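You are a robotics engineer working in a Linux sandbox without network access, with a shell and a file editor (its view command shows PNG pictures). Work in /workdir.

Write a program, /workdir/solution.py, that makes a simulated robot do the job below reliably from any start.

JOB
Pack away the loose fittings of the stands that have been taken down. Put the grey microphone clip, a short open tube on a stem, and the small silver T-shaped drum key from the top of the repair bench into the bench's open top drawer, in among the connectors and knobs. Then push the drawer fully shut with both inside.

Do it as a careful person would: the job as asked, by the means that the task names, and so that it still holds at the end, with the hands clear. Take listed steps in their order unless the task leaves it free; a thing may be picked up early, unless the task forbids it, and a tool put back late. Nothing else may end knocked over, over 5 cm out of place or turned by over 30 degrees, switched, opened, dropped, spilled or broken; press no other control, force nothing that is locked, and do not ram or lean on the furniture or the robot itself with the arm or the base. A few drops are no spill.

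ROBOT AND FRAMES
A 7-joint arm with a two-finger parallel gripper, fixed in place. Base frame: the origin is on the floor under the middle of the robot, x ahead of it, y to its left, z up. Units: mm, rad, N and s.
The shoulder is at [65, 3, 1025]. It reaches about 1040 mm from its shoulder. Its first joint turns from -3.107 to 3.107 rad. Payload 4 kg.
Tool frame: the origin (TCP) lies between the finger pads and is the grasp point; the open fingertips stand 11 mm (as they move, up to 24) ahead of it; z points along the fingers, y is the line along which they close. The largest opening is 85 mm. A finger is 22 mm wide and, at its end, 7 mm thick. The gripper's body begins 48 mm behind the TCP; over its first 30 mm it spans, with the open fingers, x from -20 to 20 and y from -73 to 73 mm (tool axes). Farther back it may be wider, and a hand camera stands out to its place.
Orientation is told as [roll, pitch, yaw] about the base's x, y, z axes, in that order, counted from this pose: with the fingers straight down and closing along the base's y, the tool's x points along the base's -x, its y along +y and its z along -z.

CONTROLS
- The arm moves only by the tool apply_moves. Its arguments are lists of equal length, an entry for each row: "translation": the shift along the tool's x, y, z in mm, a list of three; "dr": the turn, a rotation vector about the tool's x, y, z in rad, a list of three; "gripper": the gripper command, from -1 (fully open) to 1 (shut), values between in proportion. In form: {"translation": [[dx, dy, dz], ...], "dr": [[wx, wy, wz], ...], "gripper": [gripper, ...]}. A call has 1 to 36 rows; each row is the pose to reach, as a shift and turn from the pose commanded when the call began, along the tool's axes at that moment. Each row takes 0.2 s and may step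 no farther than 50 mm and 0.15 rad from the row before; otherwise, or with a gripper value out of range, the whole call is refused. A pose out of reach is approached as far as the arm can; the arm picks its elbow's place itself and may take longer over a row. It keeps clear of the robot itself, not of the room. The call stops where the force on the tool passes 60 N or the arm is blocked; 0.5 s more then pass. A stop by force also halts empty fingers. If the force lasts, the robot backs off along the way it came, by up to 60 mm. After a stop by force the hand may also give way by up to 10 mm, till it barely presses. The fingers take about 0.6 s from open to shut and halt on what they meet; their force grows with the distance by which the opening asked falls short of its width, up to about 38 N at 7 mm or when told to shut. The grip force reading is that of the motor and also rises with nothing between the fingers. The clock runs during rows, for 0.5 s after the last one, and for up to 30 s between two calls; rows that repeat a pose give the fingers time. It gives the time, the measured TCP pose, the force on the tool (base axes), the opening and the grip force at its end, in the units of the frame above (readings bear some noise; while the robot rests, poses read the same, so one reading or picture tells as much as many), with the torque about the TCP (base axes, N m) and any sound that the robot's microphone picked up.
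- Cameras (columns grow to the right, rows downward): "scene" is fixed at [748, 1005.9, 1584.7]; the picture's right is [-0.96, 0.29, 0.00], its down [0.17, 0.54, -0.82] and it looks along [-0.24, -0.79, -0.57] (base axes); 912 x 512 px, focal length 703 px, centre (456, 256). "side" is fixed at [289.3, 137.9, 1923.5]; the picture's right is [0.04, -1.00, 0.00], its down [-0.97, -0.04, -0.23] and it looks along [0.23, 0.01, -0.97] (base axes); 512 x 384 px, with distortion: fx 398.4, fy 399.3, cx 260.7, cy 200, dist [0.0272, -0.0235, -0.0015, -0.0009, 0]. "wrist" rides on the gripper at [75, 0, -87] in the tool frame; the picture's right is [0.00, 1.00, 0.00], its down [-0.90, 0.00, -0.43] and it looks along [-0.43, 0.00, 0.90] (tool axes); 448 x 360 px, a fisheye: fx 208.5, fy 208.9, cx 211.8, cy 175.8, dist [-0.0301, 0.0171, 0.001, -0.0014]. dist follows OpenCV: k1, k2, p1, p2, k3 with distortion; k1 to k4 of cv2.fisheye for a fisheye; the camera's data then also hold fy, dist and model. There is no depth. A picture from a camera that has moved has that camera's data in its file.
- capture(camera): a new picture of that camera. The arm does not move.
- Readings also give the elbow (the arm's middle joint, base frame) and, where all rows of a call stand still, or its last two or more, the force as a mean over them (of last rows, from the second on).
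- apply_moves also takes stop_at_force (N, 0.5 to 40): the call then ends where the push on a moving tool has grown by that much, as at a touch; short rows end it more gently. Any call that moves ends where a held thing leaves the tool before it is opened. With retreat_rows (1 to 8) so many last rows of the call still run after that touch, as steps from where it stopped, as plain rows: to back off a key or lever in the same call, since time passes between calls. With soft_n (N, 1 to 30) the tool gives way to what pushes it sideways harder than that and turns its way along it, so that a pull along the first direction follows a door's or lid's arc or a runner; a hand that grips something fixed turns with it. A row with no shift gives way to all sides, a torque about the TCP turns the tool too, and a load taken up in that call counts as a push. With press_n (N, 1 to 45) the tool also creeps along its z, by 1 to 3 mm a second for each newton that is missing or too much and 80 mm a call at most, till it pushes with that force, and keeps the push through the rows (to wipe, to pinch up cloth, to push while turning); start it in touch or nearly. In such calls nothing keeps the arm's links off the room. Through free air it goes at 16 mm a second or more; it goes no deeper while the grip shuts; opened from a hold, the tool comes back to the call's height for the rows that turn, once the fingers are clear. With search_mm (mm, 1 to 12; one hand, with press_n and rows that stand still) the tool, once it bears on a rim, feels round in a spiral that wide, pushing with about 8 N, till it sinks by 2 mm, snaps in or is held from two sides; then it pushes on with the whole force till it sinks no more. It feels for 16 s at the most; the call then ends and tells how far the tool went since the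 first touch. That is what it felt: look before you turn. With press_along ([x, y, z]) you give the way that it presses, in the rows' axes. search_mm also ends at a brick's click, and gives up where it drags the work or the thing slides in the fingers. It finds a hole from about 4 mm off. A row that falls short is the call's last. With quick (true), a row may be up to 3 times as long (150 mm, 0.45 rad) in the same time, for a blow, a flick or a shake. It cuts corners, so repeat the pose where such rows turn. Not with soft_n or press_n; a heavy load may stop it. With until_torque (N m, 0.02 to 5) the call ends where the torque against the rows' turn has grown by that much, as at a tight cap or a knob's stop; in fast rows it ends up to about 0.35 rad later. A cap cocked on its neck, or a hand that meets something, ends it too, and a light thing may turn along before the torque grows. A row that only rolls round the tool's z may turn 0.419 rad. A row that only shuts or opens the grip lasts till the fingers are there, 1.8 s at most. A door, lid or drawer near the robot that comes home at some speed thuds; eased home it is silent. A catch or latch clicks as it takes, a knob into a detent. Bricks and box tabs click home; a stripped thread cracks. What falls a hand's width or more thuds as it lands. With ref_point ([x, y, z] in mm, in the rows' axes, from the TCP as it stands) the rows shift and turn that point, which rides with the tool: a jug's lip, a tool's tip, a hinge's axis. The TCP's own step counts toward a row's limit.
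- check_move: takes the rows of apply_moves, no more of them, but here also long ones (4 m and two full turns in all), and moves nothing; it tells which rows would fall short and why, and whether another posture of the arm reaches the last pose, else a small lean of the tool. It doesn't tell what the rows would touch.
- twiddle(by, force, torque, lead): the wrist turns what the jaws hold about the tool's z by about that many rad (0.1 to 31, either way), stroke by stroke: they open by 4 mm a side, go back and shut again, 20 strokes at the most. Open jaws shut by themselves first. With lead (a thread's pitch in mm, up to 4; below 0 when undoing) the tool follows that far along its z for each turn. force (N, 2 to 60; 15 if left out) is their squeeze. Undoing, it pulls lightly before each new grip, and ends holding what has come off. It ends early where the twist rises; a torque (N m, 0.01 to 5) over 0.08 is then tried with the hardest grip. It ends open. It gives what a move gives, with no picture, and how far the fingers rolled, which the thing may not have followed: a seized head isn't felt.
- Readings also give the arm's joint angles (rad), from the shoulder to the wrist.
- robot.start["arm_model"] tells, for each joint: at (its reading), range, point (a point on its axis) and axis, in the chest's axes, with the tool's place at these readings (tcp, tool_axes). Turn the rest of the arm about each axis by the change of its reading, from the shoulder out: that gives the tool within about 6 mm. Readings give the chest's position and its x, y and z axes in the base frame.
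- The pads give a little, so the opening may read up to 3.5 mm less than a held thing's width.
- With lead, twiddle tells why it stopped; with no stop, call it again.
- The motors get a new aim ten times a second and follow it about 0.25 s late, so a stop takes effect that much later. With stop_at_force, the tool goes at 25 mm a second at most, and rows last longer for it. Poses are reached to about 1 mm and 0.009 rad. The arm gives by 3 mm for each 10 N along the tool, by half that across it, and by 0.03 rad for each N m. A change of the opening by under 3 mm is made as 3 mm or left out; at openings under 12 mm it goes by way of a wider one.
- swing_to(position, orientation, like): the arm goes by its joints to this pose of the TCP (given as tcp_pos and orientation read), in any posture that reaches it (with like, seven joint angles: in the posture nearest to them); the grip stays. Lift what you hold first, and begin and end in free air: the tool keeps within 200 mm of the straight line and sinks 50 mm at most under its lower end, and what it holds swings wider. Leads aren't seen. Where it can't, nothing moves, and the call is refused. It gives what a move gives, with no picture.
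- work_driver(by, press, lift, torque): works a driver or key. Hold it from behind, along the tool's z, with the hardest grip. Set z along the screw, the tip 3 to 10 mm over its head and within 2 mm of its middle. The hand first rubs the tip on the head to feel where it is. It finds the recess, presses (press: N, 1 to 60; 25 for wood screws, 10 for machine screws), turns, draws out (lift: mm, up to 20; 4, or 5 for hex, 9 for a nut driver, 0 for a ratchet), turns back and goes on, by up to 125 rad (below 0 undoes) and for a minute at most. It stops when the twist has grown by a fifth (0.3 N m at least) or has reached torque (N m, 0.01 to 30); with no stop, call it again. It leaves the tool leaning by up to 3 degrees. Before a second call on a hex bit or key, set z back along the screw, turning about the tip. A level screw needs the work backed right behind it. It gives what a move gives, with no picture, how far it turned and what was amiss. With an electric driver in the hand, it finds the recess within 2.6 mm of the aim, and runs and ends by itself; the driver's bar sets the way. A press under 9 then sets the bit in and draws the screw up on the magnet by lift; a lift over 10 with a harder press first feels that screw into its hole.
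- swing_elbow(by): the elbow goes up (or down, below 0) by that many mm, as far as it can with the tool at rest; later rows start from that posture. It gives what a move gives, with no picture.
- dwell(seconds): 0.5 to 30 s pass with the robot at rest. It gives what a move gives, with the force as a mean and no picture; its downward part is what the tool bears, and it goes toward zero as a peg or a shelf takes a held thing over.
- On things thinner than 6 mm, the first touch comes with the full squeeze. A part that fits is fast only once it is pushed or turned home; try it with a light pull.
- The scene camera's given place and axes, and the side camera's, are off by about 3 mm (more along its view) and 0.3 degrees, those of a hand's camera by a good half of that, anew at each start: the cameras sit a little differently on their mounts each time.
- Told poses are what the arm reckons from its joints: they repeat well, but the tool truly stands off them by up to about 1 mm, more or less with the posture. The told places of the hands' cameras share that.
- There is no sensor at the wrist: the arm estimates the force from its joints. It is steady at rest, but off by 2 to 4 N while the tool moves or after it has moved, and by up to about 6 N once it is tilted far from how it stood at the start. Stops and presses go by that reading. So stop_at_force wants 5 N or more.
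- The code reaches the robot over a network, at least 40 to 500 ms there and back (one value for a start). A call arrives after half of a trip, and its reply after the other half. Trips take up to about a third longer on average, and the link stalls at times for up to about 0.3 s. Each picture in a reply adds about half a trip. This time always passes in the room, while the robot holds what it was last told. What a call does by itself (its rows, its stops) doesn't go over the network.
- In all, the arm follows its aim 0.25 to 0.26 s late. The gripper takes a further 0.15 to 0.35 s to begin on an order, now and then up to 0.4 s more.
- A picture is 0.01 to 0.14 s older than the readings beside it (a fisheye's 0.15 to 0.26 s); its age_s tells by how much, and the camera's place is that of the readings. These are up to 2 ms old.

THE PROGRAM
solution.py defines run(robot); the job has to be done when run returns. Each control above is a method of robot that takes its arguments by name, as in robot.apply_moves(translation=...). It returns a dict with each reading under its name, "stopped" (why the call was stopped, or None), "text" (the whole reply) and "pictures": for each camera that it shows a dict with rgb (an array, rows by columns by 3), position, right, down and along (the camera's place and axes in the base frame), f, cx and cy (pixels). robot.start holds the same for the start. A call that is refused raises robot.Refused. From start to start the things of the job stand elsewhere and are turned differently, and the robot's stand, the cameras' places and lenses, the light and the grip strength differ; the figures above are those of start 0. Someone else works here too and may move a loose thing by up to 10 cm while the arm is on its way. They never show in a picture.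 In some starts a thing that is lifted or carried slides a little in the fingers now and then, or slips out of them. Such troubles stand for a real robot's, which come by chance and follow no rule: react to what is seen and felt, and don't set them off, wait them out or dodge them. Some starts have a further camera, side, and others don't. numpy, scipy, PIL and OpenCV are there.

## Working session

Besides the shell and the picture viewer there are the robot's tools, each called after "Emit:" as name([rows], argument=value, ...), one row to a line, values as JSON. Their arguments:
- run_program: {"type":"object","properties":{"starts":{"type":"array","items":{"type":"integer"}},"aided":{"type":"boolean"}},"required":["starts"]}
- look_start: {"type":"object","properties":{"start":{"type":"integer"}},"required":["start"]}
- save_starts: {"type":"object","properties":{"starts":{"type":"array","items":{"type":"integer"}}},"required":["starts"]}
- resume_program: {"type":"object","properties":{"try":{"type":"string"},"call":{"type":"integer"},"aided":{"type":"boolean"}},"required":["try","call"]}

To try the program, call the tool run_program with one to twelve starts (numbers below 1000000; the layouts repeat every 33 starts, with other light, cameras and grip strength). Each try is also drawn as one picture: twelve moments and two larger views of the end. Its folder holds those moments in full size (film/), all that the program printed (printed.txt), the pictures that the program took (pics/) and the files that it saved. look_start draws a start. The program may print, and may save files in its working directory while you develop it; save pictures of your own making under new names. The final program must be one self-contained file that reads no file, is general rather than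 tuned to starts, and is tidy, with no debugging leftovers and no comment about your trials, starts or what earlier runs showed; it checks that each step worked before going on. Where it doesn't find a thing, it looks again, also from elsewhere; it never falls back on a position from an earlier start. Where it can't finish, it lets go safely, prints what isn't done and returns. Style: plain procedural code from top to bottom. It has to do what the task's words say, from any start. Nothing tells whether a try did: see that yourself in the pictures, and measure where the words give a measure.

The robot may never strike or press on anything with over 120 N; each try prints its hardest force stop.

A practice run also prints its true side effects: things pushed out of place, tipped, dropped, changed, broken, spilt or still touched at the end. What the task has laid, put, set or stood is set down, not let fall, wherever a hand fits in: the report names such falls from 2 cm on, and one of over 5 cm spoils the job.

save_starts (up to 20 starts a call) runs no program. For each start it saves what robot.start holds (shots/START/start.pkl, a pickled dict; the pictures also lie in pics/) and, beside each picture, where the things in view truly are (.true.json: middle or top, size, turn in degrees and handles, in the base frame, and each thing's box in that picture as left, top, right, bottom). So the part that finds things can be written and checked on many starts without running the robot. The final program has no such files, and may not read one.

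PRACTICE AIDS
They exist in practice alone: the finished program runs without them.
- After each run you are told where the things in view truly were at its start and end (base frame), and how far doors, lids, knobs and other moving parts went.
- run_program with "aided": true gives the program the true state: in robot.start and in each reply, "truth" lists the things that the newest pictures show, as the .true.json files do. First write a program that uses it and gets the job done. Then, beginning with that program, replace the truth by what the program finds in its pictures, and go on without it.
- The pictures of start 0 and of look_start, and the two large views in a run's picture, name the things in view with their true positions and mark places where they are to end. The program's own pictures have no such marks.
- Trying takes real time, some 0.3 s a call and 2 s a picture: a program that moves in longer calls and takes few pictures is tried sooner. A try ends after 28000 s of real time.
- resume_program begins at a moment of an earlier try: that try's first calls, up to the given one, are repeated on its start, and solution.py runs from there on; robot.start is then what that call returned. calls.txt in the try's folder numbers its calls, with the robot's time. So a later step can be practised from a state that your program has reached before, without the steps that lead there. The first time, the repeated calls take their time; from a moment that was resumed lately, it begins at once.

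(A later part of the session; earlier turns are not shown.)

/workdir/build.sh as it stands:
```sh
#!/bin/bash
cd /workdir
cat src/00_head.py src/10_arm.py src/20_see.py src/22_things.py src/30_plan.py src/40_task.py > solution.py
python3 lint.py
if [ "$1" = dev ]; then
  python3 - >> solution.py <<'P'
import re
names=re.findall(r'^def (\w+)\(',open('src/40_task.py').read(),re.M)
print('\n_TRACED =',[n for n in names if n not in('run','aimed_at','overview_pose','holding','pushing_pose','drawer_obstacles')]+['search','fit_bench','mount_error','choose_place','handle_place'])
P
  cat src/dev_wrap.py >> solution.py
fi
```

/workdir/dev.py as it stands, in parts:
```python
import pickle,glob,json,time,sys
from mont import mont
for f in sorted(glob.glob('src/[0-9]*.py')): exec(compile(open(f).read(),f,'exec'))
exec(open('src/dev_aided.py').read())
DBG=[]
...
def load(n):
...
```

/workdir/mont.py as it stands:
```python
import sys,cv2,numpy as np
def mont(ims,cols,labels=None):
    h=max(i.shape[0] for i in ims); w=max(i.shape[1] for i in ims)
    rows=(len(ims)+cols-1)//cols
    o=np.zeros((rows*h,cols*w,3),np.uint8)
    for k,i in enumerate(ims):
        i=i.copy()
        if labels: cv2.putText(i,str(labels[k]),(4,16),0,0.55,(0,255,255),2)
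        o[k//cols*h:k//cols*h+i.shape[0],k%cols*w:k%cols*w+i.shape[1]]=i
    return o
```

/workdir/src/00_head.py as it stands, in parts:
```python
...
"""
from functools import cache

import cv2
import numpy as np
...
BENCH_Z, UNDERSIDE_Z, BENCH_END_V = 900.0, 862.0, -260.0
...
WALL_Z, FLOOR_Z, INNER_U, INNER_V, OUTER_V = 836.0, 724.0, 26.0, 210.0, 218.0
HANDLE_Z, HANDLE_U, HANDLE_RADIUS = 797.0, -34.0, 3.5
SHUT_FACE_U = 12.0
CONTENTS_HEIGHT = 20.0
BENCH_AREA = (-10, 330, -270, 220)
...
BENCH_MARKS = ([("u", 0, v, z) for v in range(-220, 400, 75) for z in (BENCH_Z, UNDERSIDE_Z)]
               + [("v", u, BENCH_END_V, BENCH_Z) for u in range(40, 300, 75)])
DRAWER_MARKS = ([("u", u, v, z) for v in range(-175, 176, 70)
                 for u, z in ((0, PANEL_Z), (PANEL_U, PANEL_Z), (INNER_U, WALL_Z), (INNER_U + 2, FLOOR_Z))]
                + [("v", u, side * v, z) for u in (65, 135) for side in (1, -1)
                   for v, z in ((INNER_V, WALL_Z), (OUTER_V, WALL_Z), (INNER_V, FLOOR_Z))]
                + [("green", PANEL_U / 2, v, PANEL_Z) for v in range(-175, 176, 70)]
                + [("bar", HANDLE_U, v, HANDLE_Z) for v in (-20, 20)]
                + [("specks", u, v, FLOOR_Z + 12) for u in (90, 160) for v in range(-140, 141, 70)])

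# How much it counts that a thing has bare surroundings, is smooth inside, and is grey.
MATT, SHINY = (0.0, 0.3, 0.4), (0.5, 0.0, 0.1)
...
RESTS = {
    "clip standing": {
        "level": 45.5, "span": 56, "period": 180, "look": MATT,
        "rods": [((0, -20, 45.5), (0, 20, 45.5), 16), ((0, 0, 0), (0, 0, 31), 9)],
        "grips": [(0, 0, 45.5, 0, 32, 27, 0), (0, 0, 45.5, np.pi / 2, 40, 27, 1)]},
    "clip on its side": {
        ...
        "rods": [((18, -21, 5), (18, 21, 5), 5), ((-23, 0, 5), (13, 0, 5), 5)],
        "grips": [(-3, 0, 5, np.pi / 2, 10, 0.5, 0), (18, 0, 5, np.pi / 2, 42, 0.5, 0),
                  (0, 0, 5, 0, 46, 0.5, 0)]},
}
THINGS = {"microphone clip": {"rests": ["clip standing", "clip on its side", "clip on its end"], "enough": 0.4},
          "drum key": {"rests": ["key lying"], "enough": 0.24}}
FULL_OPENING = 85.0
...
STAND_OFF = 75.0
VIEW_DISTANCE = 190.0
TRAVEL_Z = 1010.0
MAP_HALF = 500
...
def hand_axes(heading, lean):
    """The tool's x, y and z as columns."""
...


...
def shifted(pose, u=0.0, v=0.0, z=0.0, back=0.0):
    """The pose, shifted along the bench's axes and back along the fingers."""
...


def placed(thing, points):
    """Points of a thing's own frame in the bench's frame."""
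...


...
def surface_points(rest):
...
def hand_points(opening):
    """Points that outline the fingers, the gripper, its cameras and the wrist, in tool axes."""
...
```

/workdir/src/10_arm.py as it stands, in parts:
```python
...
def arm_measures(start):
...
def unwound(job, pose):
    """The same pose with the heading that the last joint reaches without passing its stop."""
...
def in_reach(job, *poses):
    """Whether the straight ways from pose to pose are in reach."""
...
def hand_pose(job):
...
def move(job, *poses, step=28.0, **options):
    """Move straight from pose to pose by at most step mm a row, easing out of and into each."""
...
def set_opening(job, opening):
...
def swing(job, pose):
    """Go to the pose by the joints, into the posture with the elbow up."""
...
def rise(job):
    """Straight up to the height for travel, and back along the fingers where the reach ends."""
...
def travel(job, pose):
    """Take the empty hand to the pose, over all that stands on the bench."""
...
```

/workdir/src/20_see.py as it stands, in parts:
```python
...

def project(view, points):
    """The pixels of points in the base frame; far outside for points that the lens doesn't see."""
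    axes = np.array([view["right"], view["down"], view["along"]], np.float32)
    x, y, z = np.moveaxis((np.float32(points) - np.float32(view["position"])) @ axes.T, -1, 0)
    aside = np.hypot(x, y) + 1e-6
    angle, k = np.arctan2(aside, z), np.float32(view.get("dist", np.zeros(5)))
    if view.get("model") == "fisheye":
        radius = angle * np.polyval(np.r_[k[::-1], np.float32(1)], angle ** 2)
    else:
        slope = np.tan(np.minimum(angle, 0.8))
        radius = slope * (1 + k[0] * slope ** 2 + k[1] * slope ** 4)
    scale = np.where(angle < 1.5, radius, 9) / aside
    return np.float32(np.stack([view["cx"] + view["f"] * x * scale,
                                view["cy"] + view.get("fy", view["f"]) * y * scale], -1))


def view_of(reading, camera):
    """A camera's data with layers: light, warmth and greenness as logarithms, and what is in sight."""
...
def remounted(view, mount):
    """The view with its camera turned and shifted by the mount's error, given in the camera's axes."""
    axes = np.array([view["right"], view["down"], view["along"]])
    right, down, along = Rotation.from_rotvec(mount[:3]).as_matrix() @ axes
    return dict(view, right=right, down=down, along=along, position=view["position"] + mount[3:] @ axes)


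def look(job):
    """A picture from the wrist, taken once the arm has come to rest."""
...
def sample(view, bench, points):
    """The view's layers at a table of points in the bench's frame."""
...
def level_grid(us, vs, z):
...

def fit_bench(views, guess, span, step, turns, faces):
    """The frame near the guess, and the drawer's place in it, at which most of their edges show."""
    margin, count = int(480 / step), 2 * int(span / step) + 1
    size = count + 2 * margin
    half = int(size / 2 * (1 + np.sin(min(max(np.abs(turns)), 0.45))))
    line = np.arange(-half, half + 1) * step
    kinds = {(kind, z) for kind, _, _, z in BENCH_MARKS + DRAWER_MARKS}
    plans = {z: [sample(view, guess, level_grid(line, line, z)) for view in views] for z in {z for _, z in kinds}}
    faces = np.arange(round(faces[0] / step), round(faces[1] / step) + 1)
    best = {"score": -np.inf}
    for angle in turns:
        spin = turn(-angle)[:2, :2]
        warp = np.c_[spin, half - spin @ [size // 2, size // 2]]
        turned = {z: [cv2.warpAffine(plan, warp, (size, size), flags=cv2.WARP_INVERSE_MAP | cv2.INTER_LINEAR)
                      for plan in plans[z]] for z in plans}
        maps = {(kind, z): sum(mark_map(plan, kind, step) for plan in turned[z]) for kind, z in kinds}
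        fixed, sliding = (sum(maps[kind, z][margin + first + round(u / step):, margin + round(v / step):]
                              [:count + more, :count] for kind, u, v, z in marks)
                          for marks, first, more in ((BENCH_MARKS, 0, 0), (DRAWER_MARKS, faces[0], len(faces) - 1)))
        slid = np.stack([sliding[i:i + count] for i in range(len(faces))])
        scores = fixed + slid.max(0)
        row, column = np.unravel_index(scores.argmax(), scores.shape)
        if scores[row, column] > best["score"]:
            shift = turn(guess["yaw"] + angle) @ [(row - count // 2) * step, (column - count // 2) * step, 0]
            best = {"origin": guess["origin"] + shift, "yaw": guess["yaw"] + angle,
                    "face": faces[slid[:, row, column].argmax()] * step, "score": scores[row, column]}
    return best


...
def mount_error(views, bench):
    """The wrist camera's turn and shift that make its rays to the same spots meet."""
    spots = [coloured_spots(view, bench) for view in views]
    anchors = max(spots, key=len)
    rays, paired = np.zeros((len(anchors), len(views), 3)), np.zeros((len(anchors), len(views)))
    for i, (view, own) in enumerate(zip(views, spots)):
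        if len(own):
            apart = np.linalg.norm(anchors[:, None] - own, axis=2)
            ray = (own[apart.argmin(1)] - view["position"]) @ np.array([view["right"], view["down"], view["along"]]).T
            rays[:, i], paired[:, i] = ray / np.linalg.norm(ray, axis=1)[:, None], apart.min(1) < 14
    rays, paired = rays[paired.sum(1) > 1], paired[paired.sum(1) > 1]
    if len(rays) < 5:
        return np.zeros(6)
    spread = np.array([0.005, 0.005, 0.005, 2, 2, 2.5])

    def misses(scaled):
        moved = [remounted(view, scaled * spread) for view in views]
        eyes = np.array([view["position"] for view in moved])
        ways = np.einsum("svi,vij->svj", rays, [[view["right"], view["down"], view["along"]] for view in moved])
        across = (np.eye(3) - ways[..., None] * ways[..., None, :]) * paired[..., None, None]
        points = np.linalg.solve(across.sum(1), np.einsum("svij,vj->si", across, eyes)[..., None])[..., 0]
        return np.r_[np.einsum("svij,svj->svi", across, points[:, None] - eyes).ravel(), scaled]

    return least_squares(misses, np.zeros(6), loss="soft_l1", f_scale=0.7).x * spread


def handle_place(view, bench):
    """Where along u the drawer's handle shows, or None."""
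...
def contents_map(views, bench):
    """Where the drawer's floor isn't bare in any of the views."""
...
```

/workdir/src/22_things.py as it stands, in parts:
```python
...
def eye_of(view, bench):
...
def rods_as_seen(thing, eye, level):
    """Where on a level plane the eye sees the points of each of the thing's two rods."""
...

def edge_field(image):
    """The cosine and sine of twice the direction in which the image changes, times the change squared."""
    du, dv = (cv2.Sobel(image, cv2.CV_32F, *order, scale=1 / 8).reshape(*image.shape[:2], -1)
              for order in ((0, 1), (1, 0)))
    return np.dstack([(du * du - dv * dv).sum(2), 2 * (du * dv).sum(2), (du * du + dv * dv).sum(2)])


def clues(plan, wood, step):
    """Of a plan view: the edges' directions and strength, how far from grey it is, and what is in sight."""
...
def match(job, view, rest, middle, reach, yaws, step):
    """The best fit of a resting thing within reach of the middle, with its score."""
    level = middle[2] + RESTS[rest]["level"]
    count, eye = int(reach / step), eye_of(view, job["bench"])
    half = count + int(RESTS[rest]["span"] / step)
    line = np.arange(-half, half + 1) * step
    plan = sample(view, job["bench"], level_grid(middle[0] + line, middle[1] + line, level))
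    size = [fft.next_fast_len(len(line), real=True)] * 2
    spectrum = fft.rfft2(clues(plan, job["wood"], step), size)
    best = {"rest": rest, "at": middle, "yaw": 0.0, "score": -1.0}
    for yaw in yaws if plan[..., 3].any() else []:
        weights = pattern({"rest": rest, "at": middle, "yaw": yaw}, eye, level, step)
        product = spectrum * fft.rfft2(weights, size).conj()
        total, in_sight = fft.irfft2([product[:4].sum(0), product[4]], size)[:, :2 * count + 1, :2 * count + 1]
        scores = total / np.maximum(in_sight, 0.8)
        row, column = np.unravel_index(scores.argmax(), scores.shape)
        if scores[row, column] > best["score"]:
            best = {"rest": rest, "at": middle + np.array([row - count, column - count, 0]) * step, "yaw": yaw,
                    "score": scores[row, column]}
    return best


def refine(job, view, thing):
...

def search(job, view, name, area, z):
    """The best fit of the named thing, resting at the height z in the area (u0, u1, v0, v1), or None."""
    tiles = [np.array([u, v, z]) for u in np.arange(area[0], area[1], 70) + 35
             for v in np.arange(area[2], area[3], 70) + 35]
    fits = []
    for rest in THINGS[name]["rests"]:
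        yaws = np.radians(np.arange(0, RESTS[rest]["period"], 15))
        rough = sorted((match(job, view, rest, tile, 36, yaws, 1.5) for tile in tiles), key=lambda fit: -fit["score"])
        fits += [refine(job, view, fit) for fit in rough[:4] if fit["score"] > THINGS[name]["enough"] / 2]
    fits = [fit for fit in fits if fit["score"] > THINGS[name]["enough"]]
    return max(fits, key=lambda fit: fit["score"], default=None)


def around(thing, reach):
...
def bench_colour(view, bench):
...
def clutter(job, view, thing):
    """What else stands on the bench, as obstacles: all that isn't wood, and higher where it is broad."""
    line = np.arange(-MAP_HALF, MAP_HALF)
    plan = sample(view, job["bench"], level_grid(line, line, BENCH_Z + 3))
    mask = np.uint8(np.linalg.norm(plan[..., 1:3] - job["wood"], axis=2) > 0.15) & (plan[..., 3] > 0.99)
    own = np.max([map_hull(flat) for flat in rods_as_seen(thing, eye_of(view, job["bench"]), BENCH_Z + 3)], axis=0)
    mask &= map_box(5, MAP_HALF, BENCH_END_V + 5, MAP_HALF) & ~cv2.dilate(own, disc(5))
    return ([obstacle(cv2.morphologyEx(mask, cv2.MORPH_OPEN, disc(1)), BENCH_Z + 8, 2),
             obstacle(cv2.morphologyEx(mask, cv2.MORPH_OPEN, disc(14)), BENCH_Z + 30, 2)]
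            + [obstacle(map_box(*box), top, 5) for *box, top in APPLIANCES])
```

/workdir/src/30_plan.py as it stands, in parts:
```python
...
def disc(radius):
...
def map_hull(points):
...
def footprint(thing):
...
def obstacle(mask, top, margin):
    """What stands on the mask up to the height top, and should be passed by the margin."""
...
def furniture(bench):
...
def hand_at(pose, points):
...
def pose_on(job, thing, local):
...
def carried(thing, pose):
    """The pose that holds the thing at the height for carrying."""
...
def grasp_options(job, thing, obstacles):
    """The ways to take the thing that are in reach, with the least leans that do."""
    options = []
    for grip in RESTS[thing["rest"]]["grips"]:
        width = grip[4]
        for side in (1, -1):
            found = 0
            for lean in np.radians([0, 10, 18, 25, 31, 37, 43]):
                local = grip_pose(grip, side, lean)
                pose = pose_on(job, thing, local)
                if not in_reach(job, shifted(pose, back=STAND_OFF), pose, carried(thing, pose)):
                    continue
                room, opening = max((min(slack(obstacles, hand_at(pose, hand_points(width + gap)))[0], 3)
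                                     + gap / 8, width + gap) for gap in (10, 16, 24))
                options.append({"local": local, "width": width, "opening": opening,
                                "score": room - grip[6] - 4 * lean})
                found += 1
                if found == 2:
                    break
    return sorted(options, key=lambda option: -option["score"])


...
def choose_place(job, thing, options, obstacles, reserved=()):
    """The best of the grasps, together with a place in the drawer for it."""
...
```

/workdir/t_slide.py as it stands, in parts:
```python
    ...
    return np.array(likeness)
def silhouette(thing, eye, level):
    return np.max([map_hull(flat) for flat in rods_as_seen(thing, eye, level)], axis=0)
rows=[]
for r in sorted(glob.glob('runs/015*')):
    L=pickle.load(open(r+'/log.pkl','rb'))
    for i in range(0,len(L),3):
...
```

```bash
cd /workdir; cat > t_x.py <<'E'
exec(open('dev.py').read())
ims=[];lab=[]
for s,i in ((3313,15),(3317,9),(3317,33),(3318,18)):
    L=pickle.load(open(f'runs/015_start{s}/log.pkl','rb'))
    for j in (0,1):
        e=L[i+j];t=e['truth'][0]
        print(s,i,j,e['now']['tcp_pos'],np.degrees(e['now']['orientation']).round(0),e['now']['width'],e['now']['grasp_force'],e['now']['mean force'],t['centre'],t['yaw'],t['tilt'])
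        ims.append(cv2.resize(np.clip(e['pic']['rgb'][130:290,112:312,::-1]*1.4,0,255).astype(np.uint8),(400,320)));lab.append(f'{s} {i} {j}')
cv2.imwrite('v/a.png',mont(ims,4,lab))
E
python3 t_x.py
```

```text
3313 15 0 [591.9, 275.5, 925.1] [  0.  10. -78.] 42.4 41.1 [-0.4, -0.95, 1.69] [595.0, 262.0, 905.0] 102.0 7
3313 15 1 [592.0, 277.0, 939.6] [  0.  10. -78.] 0.0 30.9 [-1.29, -0.64, -0.73] [593.0, 263.0, 905.0] 107.0 7
3317 9 0 [642.5, 313.5, 925.1] [ -0.  -0. -59.] 9.6 20.5 [-1.0, -0.52, 1.05] [644.0, 311.0, 905.0] -59.0 7
3317 9 1 [642.3, 313.3, 940.1] [  0.   0. -59.] 0.0 14.8 [-0.71, -0.12, -0.38] [644.0, 313.0, 905.0] -60.0 7
3317 33 0 [662.2, 242.8, 925.6] [   0.    0. -111.] 9.6 20.7 [-0.04, -0.17, 0.93] [661.0, 239.0, 905.0] -111.0 6
3317 33 1 [662.3, 241.8, 939.6] [   0.   -0. -111.] 0.0 16.7 [0.63, -0.48, 0.81] [662.0, 241.0, 905.0] -111.0 7
3318 18 0 [768.3, 188.5, 924.5] [ -0.  43. -95.] 45.9 21.5 [0.3, -0.34, 3.15] [769.0, 196.0, 905.0] -5.0 7
3318 18 1 [766.3, 189.0, 939.0] [  0.  43. -95.] 0.0 13.1 [0.47, -0.97, 1.98] [766.0, 195.0, 905.0] -6.0 7
```

View /workdir/v/a.png

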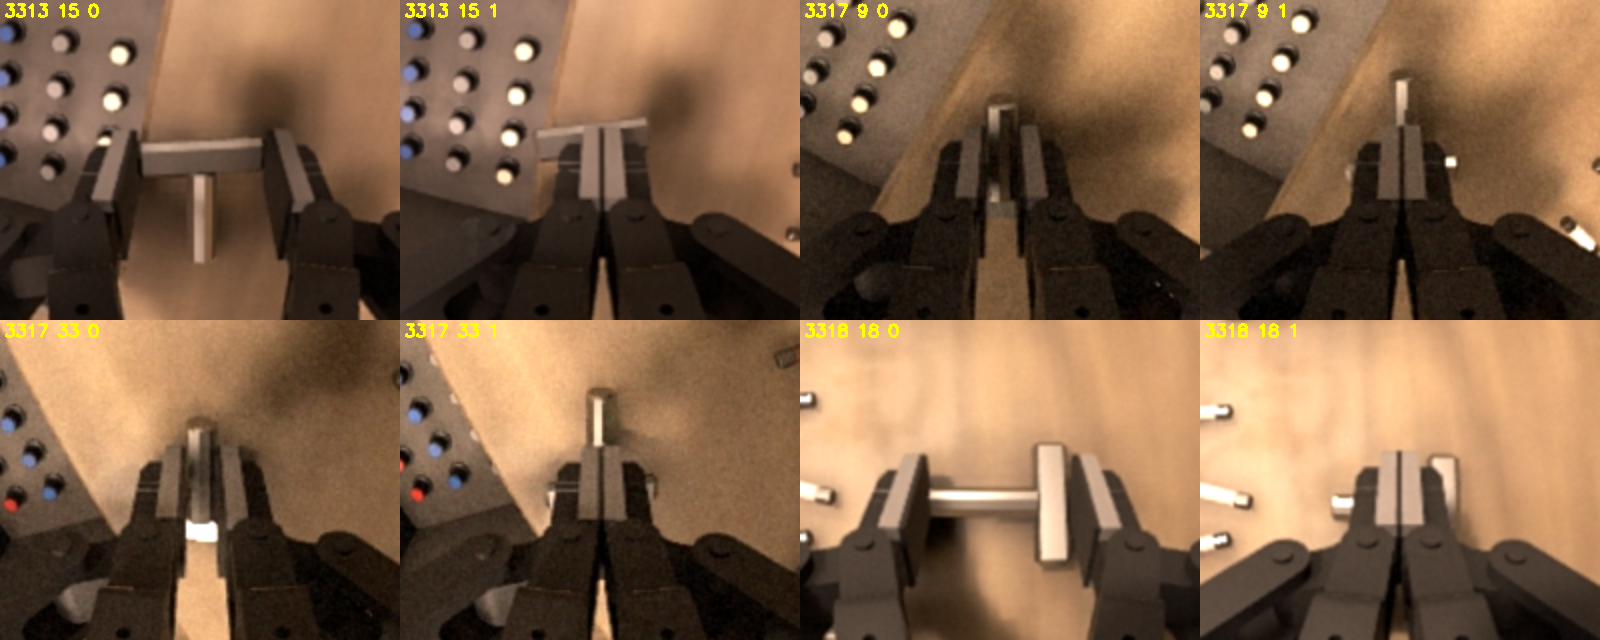

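```bash
cd /workdir; python3 - <<'E'
import re
def sub(path,a,b,n=1):
    s=open(path).read();assert s.count(a)>=1,(path,a);open(path,'w').write(s.replace(a,b))
# things
sub('src/22_things.py','''def edge_field(image):''','''def silhouette(thing, eye, level):
    return np.max([map_hull(flat) for flat in rods_as_seen(thing, eye, level)], axis=0)


def edge_field(image):''')
sub('src/22_things.py','''    """The best fit of a resting thing within reach of the middle, with its score."""''','''    """The best fit of a resting thing within reach of the middle, with its score.
    Where the view comes with a former one from the same place, only what is new counts."""''')
sub('src/22_things.py','''    plan = sample(view, job["bench"], level_grid(middle[0] + line, middle[1] + line, level))
    size = [fft.next_fast_len(len(line), real=True)] * 2
    spectrum = fft.rfft2(clues(plan, job["wood"], step), size)
    best = {"rest": rest, "at": middle, "yaw": 0.0, "score": -1.0}
    for yaw in yaws if plan[..., 3].any() else []:
''','''    grid = level_grid(middle[0] + line, middle[1] + line, level)
    found = clues(sample(view, job["bench"], grid), job["wood"], step)
    if "former" in view:
        found[:4] -= clues(sample(view["former"], job["bench"], grid), job["wood"], step)[:4] * found[4]
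    size = [fft.next_fast_len(len(line), real=True)] * 2
    spectrum = fft.rfft2(found, size)
    best = {"rest": rest, "at": middle, "yaw": 0.0, "score": -1.0}
    for yaw in yaws if found[4].any() else []:
''')
sub('src/22_things.py','''        rough = sorted((match(job, view, rest, tile, 36, yaws, 1.5) for tile in tiles), key=lambda fit: -fit["score"])
        fits += [refine(job, view, fit) for fit in rough[:4] if fit["score"] > THINGS[name]["enough"] / 2]
    fits = [fit for fit in fits if fit["score"] > THINGS[name]["enough"]]
    return max(fits, key=lambda fit: fit["score"], default=None)
''','''        rough = sorted((match(job, view, rest, tile, 36, yaws, 1.5) for tile in tiles), key=itemgetter("score"))
        fits += [refine(job, view, fit) for fit in rough[-4:] if fit["score"] > THINGS[name]["enough"] / 2]
    return best_of(fit for fit in fits if fit["score"] > THINGS[name]["enough"])
''')
sub('src/22_things.py','''def search(job''','''def best_of(fits):
    return max(filter(None, fits), key=itemgetter("score"), default=None)


def search(job''')
sub('src/22_things.py','''    own = np.max([map_hull(flat) for flat in rods_as_seen(thing, eye_of(view, job["bench"]), BENCH_Z + 3)], axis=0)
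''','''    own = silhouette(thing, eye_of(view, job["bench"]), BENCH_Z + 3)
''')
s=open('src/22_things.py').read().rstrip('\n')+'''


def slide(bench, thing, gripped, lifted):
    """How far the thing has sunk in the fingers between two views; infinite if it isn't recognised."""
    level = thing["at"][2] + RESTS[thing["rest"]]["level"]
    us, vs = (round(middle) + np.arange(-55, 55) for middle in thing["at"][:2])
    own = cv2.dilate(silhouette(thing, eye_of(gripped, bench), level), disc(2))[np.ix_(us + MAP_HALF, vs + MAP_HALF)]
    edges = []
    for view, sunk in [(gripped, 0)] + [(lifted, sunk) for sunk in range(13)]:
        plan = sample(dict(gripped, layers=view["layers"]), bench, level_grid(us, vs, level - sunk))
        change = np.dstack(np.gradient(plan[..., 0]) + np.gradient(plan[..., 1]))
        change /= np.linalg.norm(change, axis=2, keepdims=True) + 0.05
        change *= own[..., None] * (cv2.erode(plan[..., 3], np.ones((3, 3))) > 0.99)[..., None]
        edges.append(change.ravel() / (np.linalg.norm(change) + 1e-6))
    likeness = np.array(edges[1:]) @ edges[0]
    return likeness.argmax() if likeness.max() > 0.3 else np.inf
'''
open('src/22_things.py','w').write(s)
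sub('src/00_head.py','from functools import cache\n','from functools import cache\nfrom operator import itemgetter\n')
sub('src/00_head.py','(-3, 0, 5, np.pi / 2, 10, 0.5, 0), (18','(-3, 0, 5, np.pi / 2, 10, 0.5, 3), (18')
sub('src/00_head.py','(0, 0, 5, 0, 46, 0.5, 0)]','(0, 0, 5, 0, 46, 0.5, 1)]')
sub('src/30_plan.py','''                options.append({"local": local, "width": width, "opening": opening,
                                "score": room - grip[6] - 4 * lean})''','''                options.append({"local": local, "width": width, "opening": opening, "depth": grip[2] - grip[5],
                                "score": room - grip[6] - 4 * lean})''')
sub('src/30_plan.py','sorted(options, key=lambda option: -option["score"])','sorted(options, key=itemgetter("score"), reverse=True)')
s=open('src/30_plan.py').read().rstrip('\n')+'\n';open('src/30_plan.py','w').write(s)
E
cat > src/40_task.py <<'E'


# ---------------------------------------------------------------- getting to know the place

def aimed_at(job, point, heading, leans, distance=VIEW_DISTANCE):
    """The first pose in reach, of those with these leans in degrees, that points the hand at the point."""
    poses = [unwound(job, shifted(np.r_[point, np.radians([heading, lean])], back=distance)) for lean in leans]
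    return next((pose for pose in poses if in_reach(job, pose)), poses[0])


def overview_pose(job):
    return aimed_at(job, [100, -70, BENCH_Z], 0, (28, 34, 40), 215)


def find_bench(job):
    """Find the bench and its open drawer, and bring the hand over them. Gives the view from there."""
    robot = job["robot"]
    views = [view_of(robot.start, camera) for camera in robot.start["pictures"]]
    ahead = {"origin": np.array([450.0, 0, 0]), "yaw": 0.0}
    half_turn, faces = np.radians(np.arange(-90, 91, 3)), (-390, -110)
    found = fit_bench(views, ahead, 800, 8, half_turn, faces)
    for azimuth in (0.6, 0.0, 1.2, -0.6, -1.2):
        if found["score"] < BENCH_ENOUGH:
            job["bench"] = {"origin": job["arm"]["shoulder"] * [1, 1, 0], "yaw": azimuth}
            swing(job, np.array([380, 0, 1220, 0, 0.5]))
            views += [look(job), view_of(robot.capture(camera="scene"), "scene")]
            found = fit_bench(views, ahead, 800, 8, half_turn, faces)
    for _ in range(3):
        job["bench"] = guess = found
        if found["score"] < BENCH_ENOUGH or not swing(job, overview_pose(job)):
            break
        views.append(look(job))
        job["bench"] = found = fit_bench(views, guess, 200, 6, half_turn, faces)
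        if np.linalg.norm(found["origin"] - guess["origin"]) < 40 and abs(found["yaw"] - guess["yaw"]) < 0.1:
            job["wood"] = bench_colour(views[-1], found)
            return views[-1]
    return None


def drawer_views(job):
    """Look into the drawer from each of the outlooks that the hand gets to."""
    views = {}
    for side, pose in enumerate(job["outlooks"]):
        if move(job, pose) if side - 1 in views else travel(job, pose):
            views[side] = look(job)
    return views


def study_drawer(job, overview):
    """Measure the wrist camera's mount, the bench's exact place and what lies in the drawer."""
    face = job["bench"]["face"]
    job["outlooks"] = [aimed_at(job, [face / 2 - 3, -10, FLOOR_Z + 10], heading, leans) for heading, leans
                       in ((90, (5, 15, 25, 35)), (0, (30, 20, 40)), (-90, (0, -10, -20, -30)))]
    views = drawer_views(job)
    if len(views) < 2:
        return False
    job["mount"] = mount_error([overview, *views.values()], job["bench"])
    job["overview"] = remounted(overview, job["mount"])
    job["drawer"] = views = {side: remounted(view, job["mount"]) for side, view in views.items()}
    job["bench"] = fit_bench([job["overview"], *views.values()], job["bench"], 16, 2,
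                             np.radians(np.arange(-3, 3.1, 0.5)), (face - 12, face + 12))
    job["contents"] = obstacle(contents_map(views.values(), job["bench"]), FLOOR_Z + CONTENTS_HEIGHT, 0)
    return True


# ---------------------------------------------------------------- packing a thing away

def find_on_bench(job, name):
    """The thing and the view that shows it: from over the whole bench, else from nearer and other sides."""
    nearer = [aimed_at(job, [u, v, BENCH_Z], heading, (20, 28, 36, 43), 150)
              for u, v, heading in ((110, -160, 0), (130, -20, 45), (150, 110, 0))]
    for pose in [overview_pose(job)] + nearer:
        if travel(job, pose):
            view = look(job)
            thing = search(job, view, name, BENCH_AREA, BENCH_Z)
            if thing:
                return thing, view
    return None, None


def seen_in_drawer(job, name):
    """Look whether the thing is new in the drawer, and if so, note it as packed."""
    views = drawer_views(job)
    floor = (job["bench"]["face"] + INNER_U, 60, -INNER_V, INNER_V)
    thing = best_of(search(job, dict(view, former=job["drawer"][side]), name, floor, FLOOR_Z)
                    for side, view in views.items() if side in job["drawer"])
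    if thing:
        job["packed"][name], job["drawer"] = thing, views
    return bool(thing)


def drawer_obstacles(job):
    packed = [obstacle(footprint(thing), placed(thing, surface_points(thing["rest"]))[:, 2].max(), 4)
              for thing in job["packed"].values()]
    return furniture(job["bench"]) + [job["contents"]] + packed


def plan_for(job, thing, view, kept=()):
    """A grasp and a place for the thing that the view shows, if possible outside the room that is kept."""
    options, obstacles = grasp_options(job, thing, clutter(job, view, thing)), drawer_obstacles(job)
    return choose_place(job, thing, options, obstacles, kept) or choose_place(job, thing, options, obstacles)


def room_to_keep(job, name):
    """The room that the things still to come will need in the drawer, as obstacles."""
    kept = []
    for other in THINGS.keys() - job["packed"].keys() - {name}:
        thing = search(job, job["overview"], other, BENCH_AREA, BENCH_Z)
        plan = thing and plan_for(job, thing, job["overview"])
        if plan:
            hand = hand_at(pose_on(job, plan["goal"], plan["local"]), hand_points(plan["width"] + 6))
            room = map_hull(hand[hand[:, 2] < FLOOR_Z + 75]) | footprint(plan["goal"])
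            kept.append(obstacle(room, UNDERSIDE_Z, 15))
    return kept


def take_aim(job, name, thing, view, kept):
    """Bring the open hand over the thing, until a close look finds it where the plan has it."""
    for _ in range(4):
        plan = plan_for(job, thing, view, kept)
        if not plan or not travel(job, shifted(pose_on(job, thing, plan["local"]), back=STAND_OFF)):
            return None
        view = look(job)
        seen = (search(job, view, name, around(thing, 35), BENCH_Z)
                or search(job, view, name, around(thing, 105), BENCH_Z) or refine(job, view, thing))
        if seen["score"] < 0.7 * THINGS[name]["enough"]:
            return None
        period = np.radians(RESTS[seen["rest"]]["period"])
        turned = (seen["yaw"] - thing["yaw"] + period / 2) % period - period / 2
        if seen["rest"] == thing["rest"] and np.linalg.norm(seen["at"] - thing["at"]) < 8 and abs(turned) < 0.2:
            return dict(plan, thing=dict(seen, yaw=thing["yaw"] + turned))
        thing = seen
    return None


def holding(job, plan):
    return abs(job["now"]["width"] - plan["width"]) < 4.5


def pick_up(job, plan, choosy):
    """Grip the thing and lift it. If choosy, it doesn't count where the thing has slid toward the tips."""
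    grasp = pose_on(job, plan["thing"], plan["local"])
    job["opening"] = plan["opening"]
    if not (move(job, shifted(grasp, back=30), step=15)
            and move(job, shifted(grasp, back=4), step=6, stop_at_force=9)):
        return False
    move(job, grasp, step=2, stop_at_force=9)
    set_opening(job, 0)
    gripped = look(job)
    if not (holding(job, plan) and move(job, carried(plan["thing"], grasp), step=15)):
        return False
    sunk = slide(job["bench"], plan["thing"], gripped, look(job))
    return holding(job, plan) and not (choosy and sunk > plan["depth"] / 3)


def lower(job, z):
    """Straight down till the hand touches, at the height z at the latest. Gives the height left over.
    An early stop counts as a touch only if it comes again."""
    heights = [np.inf, hand_pose(job)[2]]
    while heights[-2] - heights[-1] > 1.5 and heights[-1] > z + 3:
        move(job, shifted(hand_pose(job), z=z - 3 - heights[-1]), step=1.5, stop_at_force=6)
        heights.append(hand_pose(job)[2])
    return heights[-1] - z


def put_in_drawer(job, plan):
    """Carry the thing into the drawer and lower it to the floor; to another spot if it meets something."""
    obstacles = drawer_obstacles(job)
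    place = plan
    for _ in range(3):
        pose = pose_on(job, place["goal"], plan["local"])
        here = hand_pose(job)
        above = carried(place["goal"], pose)
        way = [shifted(here, z=above[2] - here[2])] if here[2] < above[2] - 10 else []
        if not (move(job, *way, above, shifted(pose, z=36), step=35) and holding(job, plan)):
            return False
        move(job, shifted(pose, z=16), step=4, stop_at_force=7)
        if lower(job, pose[2]) < 3 + 0.6 * plan["depth"] or not holding(job, plan):
            break
        obstacles.append(obstacle(footprint(place["goal"]), FLOOR_Z + CONTENTS_HEIGHT, 0))
        place = choose_place(job, plan["thing"], [plan], obstacles)
        if not place:
            break
    return True


def gripping(job):
    return job["opening"] == 0 and job["now"]["width"] > 3


def put_back(job, plan):
    """Take what the fingers still hold back over its place on the bench, and lower it."""
    here, above = hand_pose(job), carried(plan["thing"], pose_on(job, plan["thing"], plan["local"]))
    if np.linalg.norm((here - above)[:2]) > 8:
        move(job, shifted(here, z=above[2] - here[2]), above)
    lower(job, FLOOR_Z)


def let_go(job):
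    """Open the fingers a little and take the hand straight up; they open fully with the next move."""
    set_opening(job, max(job["opening"], job["now"]["width"] + 7))
    move(job, shifted(hand_pose(job), z=40), step=10)
    rise(job)
    job["opening"] = FULL_OPENING


def pack(job, name):
    """Get the thing from the bench into the drawer, beginning anew whenever it is moved or lost."""
    kept = room_to_keep(job, name)
    for attempt in range(8):
        thing, view = find_on_bench(job, name)
        if not thing:
            return seen_in_drawer(job, name)
        plan = take_aim(job, name, thing, view, kept)
        if not plan:
            continue
        delivered = pick_up(job, plan, choosy=attempt < 4) and put_in_drawer(job, plan)
        if not delivered and gripping(job):
            put_back(job, plan)
        let_go(job)
        if delivered and seen_in_drawer(job, name):
            return True
    return False


# ---------------------------------------------------------------- shutting the drawer

def pushing_pose(face, lean):
    """The pose in which the side of the shut fingers lies on the handle of a drawer at this place."""
    contact = hand_axes(0, lean) @ [11 + HANDLE_RADIUS, 0, 8]
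    return np.r_[np.array([face + HANDLE_U, 0, HANDLE_Z]) - contact, 0, lean]


def shut_drawer(job):
    """Push the drawer home by its handle, until the handle is felt and seen to stand at the shut place."""
    face = job["bench"]["face"]
    for lean in np.radians([35, 30, 25]):
        ready, home = shifted(pushing_pose(face, lean), u=-30), pushing_pose(SHUT_FACE_U, lean)
        if in_reach(job, shifted(ready, z=TRAVEL_Z - ready[2]), ready, shifted(home, u=8)):
            break
    job["opening"] = 0
    if not (travel(job, shifted(ready, z=80)) and move(job, ready, step=12, stop_at_force=12)):
        return False
    for _ in range(3):
        if move(job, shifted(home, u=-15), step=5, stop_at_force=30):
            move(job, shifted(home, u=8), step=2, stop_at_force=20)
        short = home[0] - hand_pose(job)[0]
        move(job, shifted(hand_pose(job), u=-35))
        handle = handle_place(look(job), job["bench"])
        if short < 4 and handle is not None and handle > SHUT_FACE_U + HANDLE_U - 6:
            return True
    return False


# ---------------------------------------------------------------- the job

def run(robot):
    job = {"robot": robot, "now": robot.start, "arm": arm_measures(robot.start), "opening": FULL_OPENING,
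           "mount": np.zeros(6), "packed": {}}
    shut = False
    try:
        overview = find_bench(job)
        if overview and study_drawer(job, overview):
            shut = all(pack(job, name) for name in THINGS) and shut_drawer(job)
        else:
            print("The bench with its open drawer wasn't found.")
    except robot.Refused as refusal:
        print(f"The robot refused a call: {refusal}")
    if gripping(job):
        lower(job, FLOOR_Z)
        let_go(job)
    rise(job)
    for name in THINGS:
        if name not in job["packed"]:
            print(f"Not done: the {name} wasn't seen to be in the drawer.")
    print("Done: both things are in the drawer, and it is shut." if shut else "Not done: the drawer isn't shut.")
E
python3 - <<'E'
s=open('/workdir/src/00_head.py').read()
s=s.replace("# How much it counts that a thing","BENCH_ENOUGH = 30.0\n\n# How much it counts that a thing")
s=s.replace("for v in range(-140, 141, 70)])\n\nBENCH_ENOUGH","for v in range(-140, 141, 70)])\n# The score of these marks from which on the bench counts as found.\nBENCH_ENOUGH")
open('/workdir/src/00_head.py','w').write(s)
s=open('/workdir/build.sh').read()
s=s.replace("'pushing_pose','drawer_obstacles')]+['search','fit_bench','mount_error','choose_place','handle_place']","'pushing_pose','drawer_obstacles','gripping','plan_for')]+['search','fit_bench','mount_error','handle_place','slide']")
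open('/workdir/build.sh','w').write(s)
E
./build.sh dev
```

```text
unused: []
long lines: [393, 423, 590] lines 1021
```

```bash
cd /workdir; python3 - <<'E'
def sub(path,a,b):
    s=open(path).read();assert s.count(a)==1,(path,a);open(path,'w').write(s.replace(a,b))
s=open('src/40_task.py').read()
a=s.index('def put_in_drawer');b=s.index('def gripping')
s=s[:a]+'''def put_in_drawer(job, plan):
    """Carry the thing over its place in the drawer, and lower it till it touches."""
    pose = pose_on(job, plan["goal"], plan["local"])
    if not (move(job, carried(plan["goal"], pose), shifted(pose, z=36), step=35) and holding(job, plan)):
        return False
    move(job, shifted(pose, z=14), step=4, stop_at_force=7)
    lower(job, pose[2])
    return True


'''+s[b:]
s=s.replace('''    """Straight down till the hand touches, at the height z at the latest. Gives the height left over.
    An early stop counts as a touch only if it comes again."""''','''    """Straight down to the height z, or to a touch. An early stop counts as one only if it comes again."""''').replace('''        heights.append(hand_pose(job)[2])
    return heights[-1] - z
''','''        heights.append(hand_pose(job)[2])
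''')
s=s.replace('''            put_back(job, plan)
        let_go(job)
''','''            put_back(job, plan)
        elif not delivered:
            print(f"The {name} isn't in the fingers; looking for it again.")
        let_go(job)
''')
s=s.replace('short < 4','short < 5')
s=s.replace('''    print("Done: both things are in the drawer, and it is shut." if shut else "Not done: the drawer isn't shut.")''','''    if shut:
        print("Done: the clip and the key are in the drawer, and it is shut.")
    else:
        print("Not done: the drawer wasn't seen to be shut.")''')
open('src/40_task.py','w').write(s)
sub('src/20_see.py','''        fixed, sliding = (sum(maps[kind, z][margin + first + round(u / step):, margin + round(v / step):]
                              [:count + more, :count] for kind, u, v, z in marks)
                          for marks, first, more in ((BENCH_MARKS, 0, 0), (DRAWER_MARKS, faces[0], len(faces) - 1)))
        slid = np.stack([sliding[i:i + count] for i in range(len(faces))])
''','''        fixed = marks_seen(maps, BENCH_MARKS, step, (margin, margin), (count, count))
        sliding = marks_seen(maps, DRAWER_MARKS, step, (margin + faces[0], margin), (count + len(faces), count))
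        slid = np.stack([sliding[i:i + count] for i in range(len(faces))])
''')
sub('src/20_see.py','''def fit_bench(''','''def marks_seen(maps, marks, step, corner, size):
    """How clearly the marks show, for each place of their origin in a window of the maps."""
    return sum(maps[kind, z][corner[0] + round(u / step):, corner[1] + round(v / step):][:size[0], :size[1]]
               for kind, u, v, z in marks)


def fit_bench(''')
sub('src/20_see.py','''            ray = (own[apart.argmin(1)] - view["position"]) @ np.array([view["right"], view["down"], view["along"]]).T
''','''            ray = (own[apart.argmin(1)] - view["position"]) @ camera_axes(view).T
''')
sub('src/20_see.py','''[[view["right"], view["down"], view["along"]] for view in moved])''','''[camera_axes(view) for view in moved])''')
sub('src/20_see.py','''    axes = np.array([view["right"], view["down"], view["along"]])
''','''    axes = camera_axes(view)
''')
sub('src/20_see.py','''    axes = np.array([view["right"], view["down"], view["along"]], np.float32)
''','''    axes = np.float32(camera_axes(view))
''')
sub('src/20_see.py','''def project(''','''def camera_axes(view):
    return np.array([view["right"], view["down"], view["along"]])


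def project(''')
sub('src/22_things.py','''    own = cv2.dilate(silhouette(thing, eye_of(gripped, bench), level), disc(2))[np.ix_(us + MAP_HALF, vs + MAP_HALF)]
''','''    own = cv2.dilate(silhouette(thing, eye_of(gripped, bench), level), disc(2))
    own = own[np.ix_(us + MAP_HALF, vs + MAP_HALF)]
''')
E
./build.sh dev
cat > summ2.py <<'E'
import sys,re,glob
for r in sorted(sum([glob.glob(a) for a in sys.argv[1:]],[])):
    L=open(r+'/out.txt').read().split('\n');out=[];last=None
    for i,l in enumerate(L):
        m=re.search(r'search (microphone clip|drum key) -> (None|\{rest (.*?), at \[(.*?)\], yaw .*score ([-\d.]+))',l)
        if m:
            z=m.group(4) and m.group(4).split()
            out.append('-' if not z else ('d' if z[2].startswith('724') else m.group(1)[0].replace('d','K').replace('m','C'))+m.group(5)[1:]+('' if m.group(3) in('clip standing','key lying') else '('+m.group(3)+')'))
        m=re.search(r'take_aim (microphone clip|drum key) -> \{width (\d+).*room ([-\d.]+), thing.*?\[(.*?)\]',l)
        if m: out.append('| w%s @%s room%.0f'%(m.group(2),','.join('%.0f'%float(x) for x in m.group(4).split()[:2]),float(m.group(3))))
        if 'take_aim' in l and '-> None' in l: out.append('AIM-NONE')
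        m=re.search(r'#\d+ t(\d+) \[(.*?)\] \[(.*?)\] F \[(.*?)\] w ([\d.]+)(.*)',l)
        if m:
            last=([float(x) for x in m.group(2).split()],m.group(3).split(),float(m.group(5)))
            if 'left the tool' in l: out.append('LOST at %s'%last[0])
            elif 'stopped' in l and 'as much as was asked' not in l: out.append('STOP '+m.group(6)[:80])
            if 'click' in l: out.append('click u%.0f F%s'%(last[0][0],m.group(4).split(',')[0]))
        if 'slide ->' in l and l.split()[2]!='0': out.append('SLIDE'+l.split()[2])
        if 'pick_up ->' in l: out.append('L%s'%last[1][1]+('' if 'True' in l else ' PICK-FAIL w%.1f'%last[2]))
        if 'put_back ->' in l: out.append('PUTBACK')
        if 'handle_place' in l: out.append('h'+l.split()[2])
        if 'bench error' in l: out.append(l[12:].replace(' ',''). split(']')[0]+']')
    print(r[5:],' '.join(out))
E
```

```text
unused: []
long lines: [] lines 1023
```

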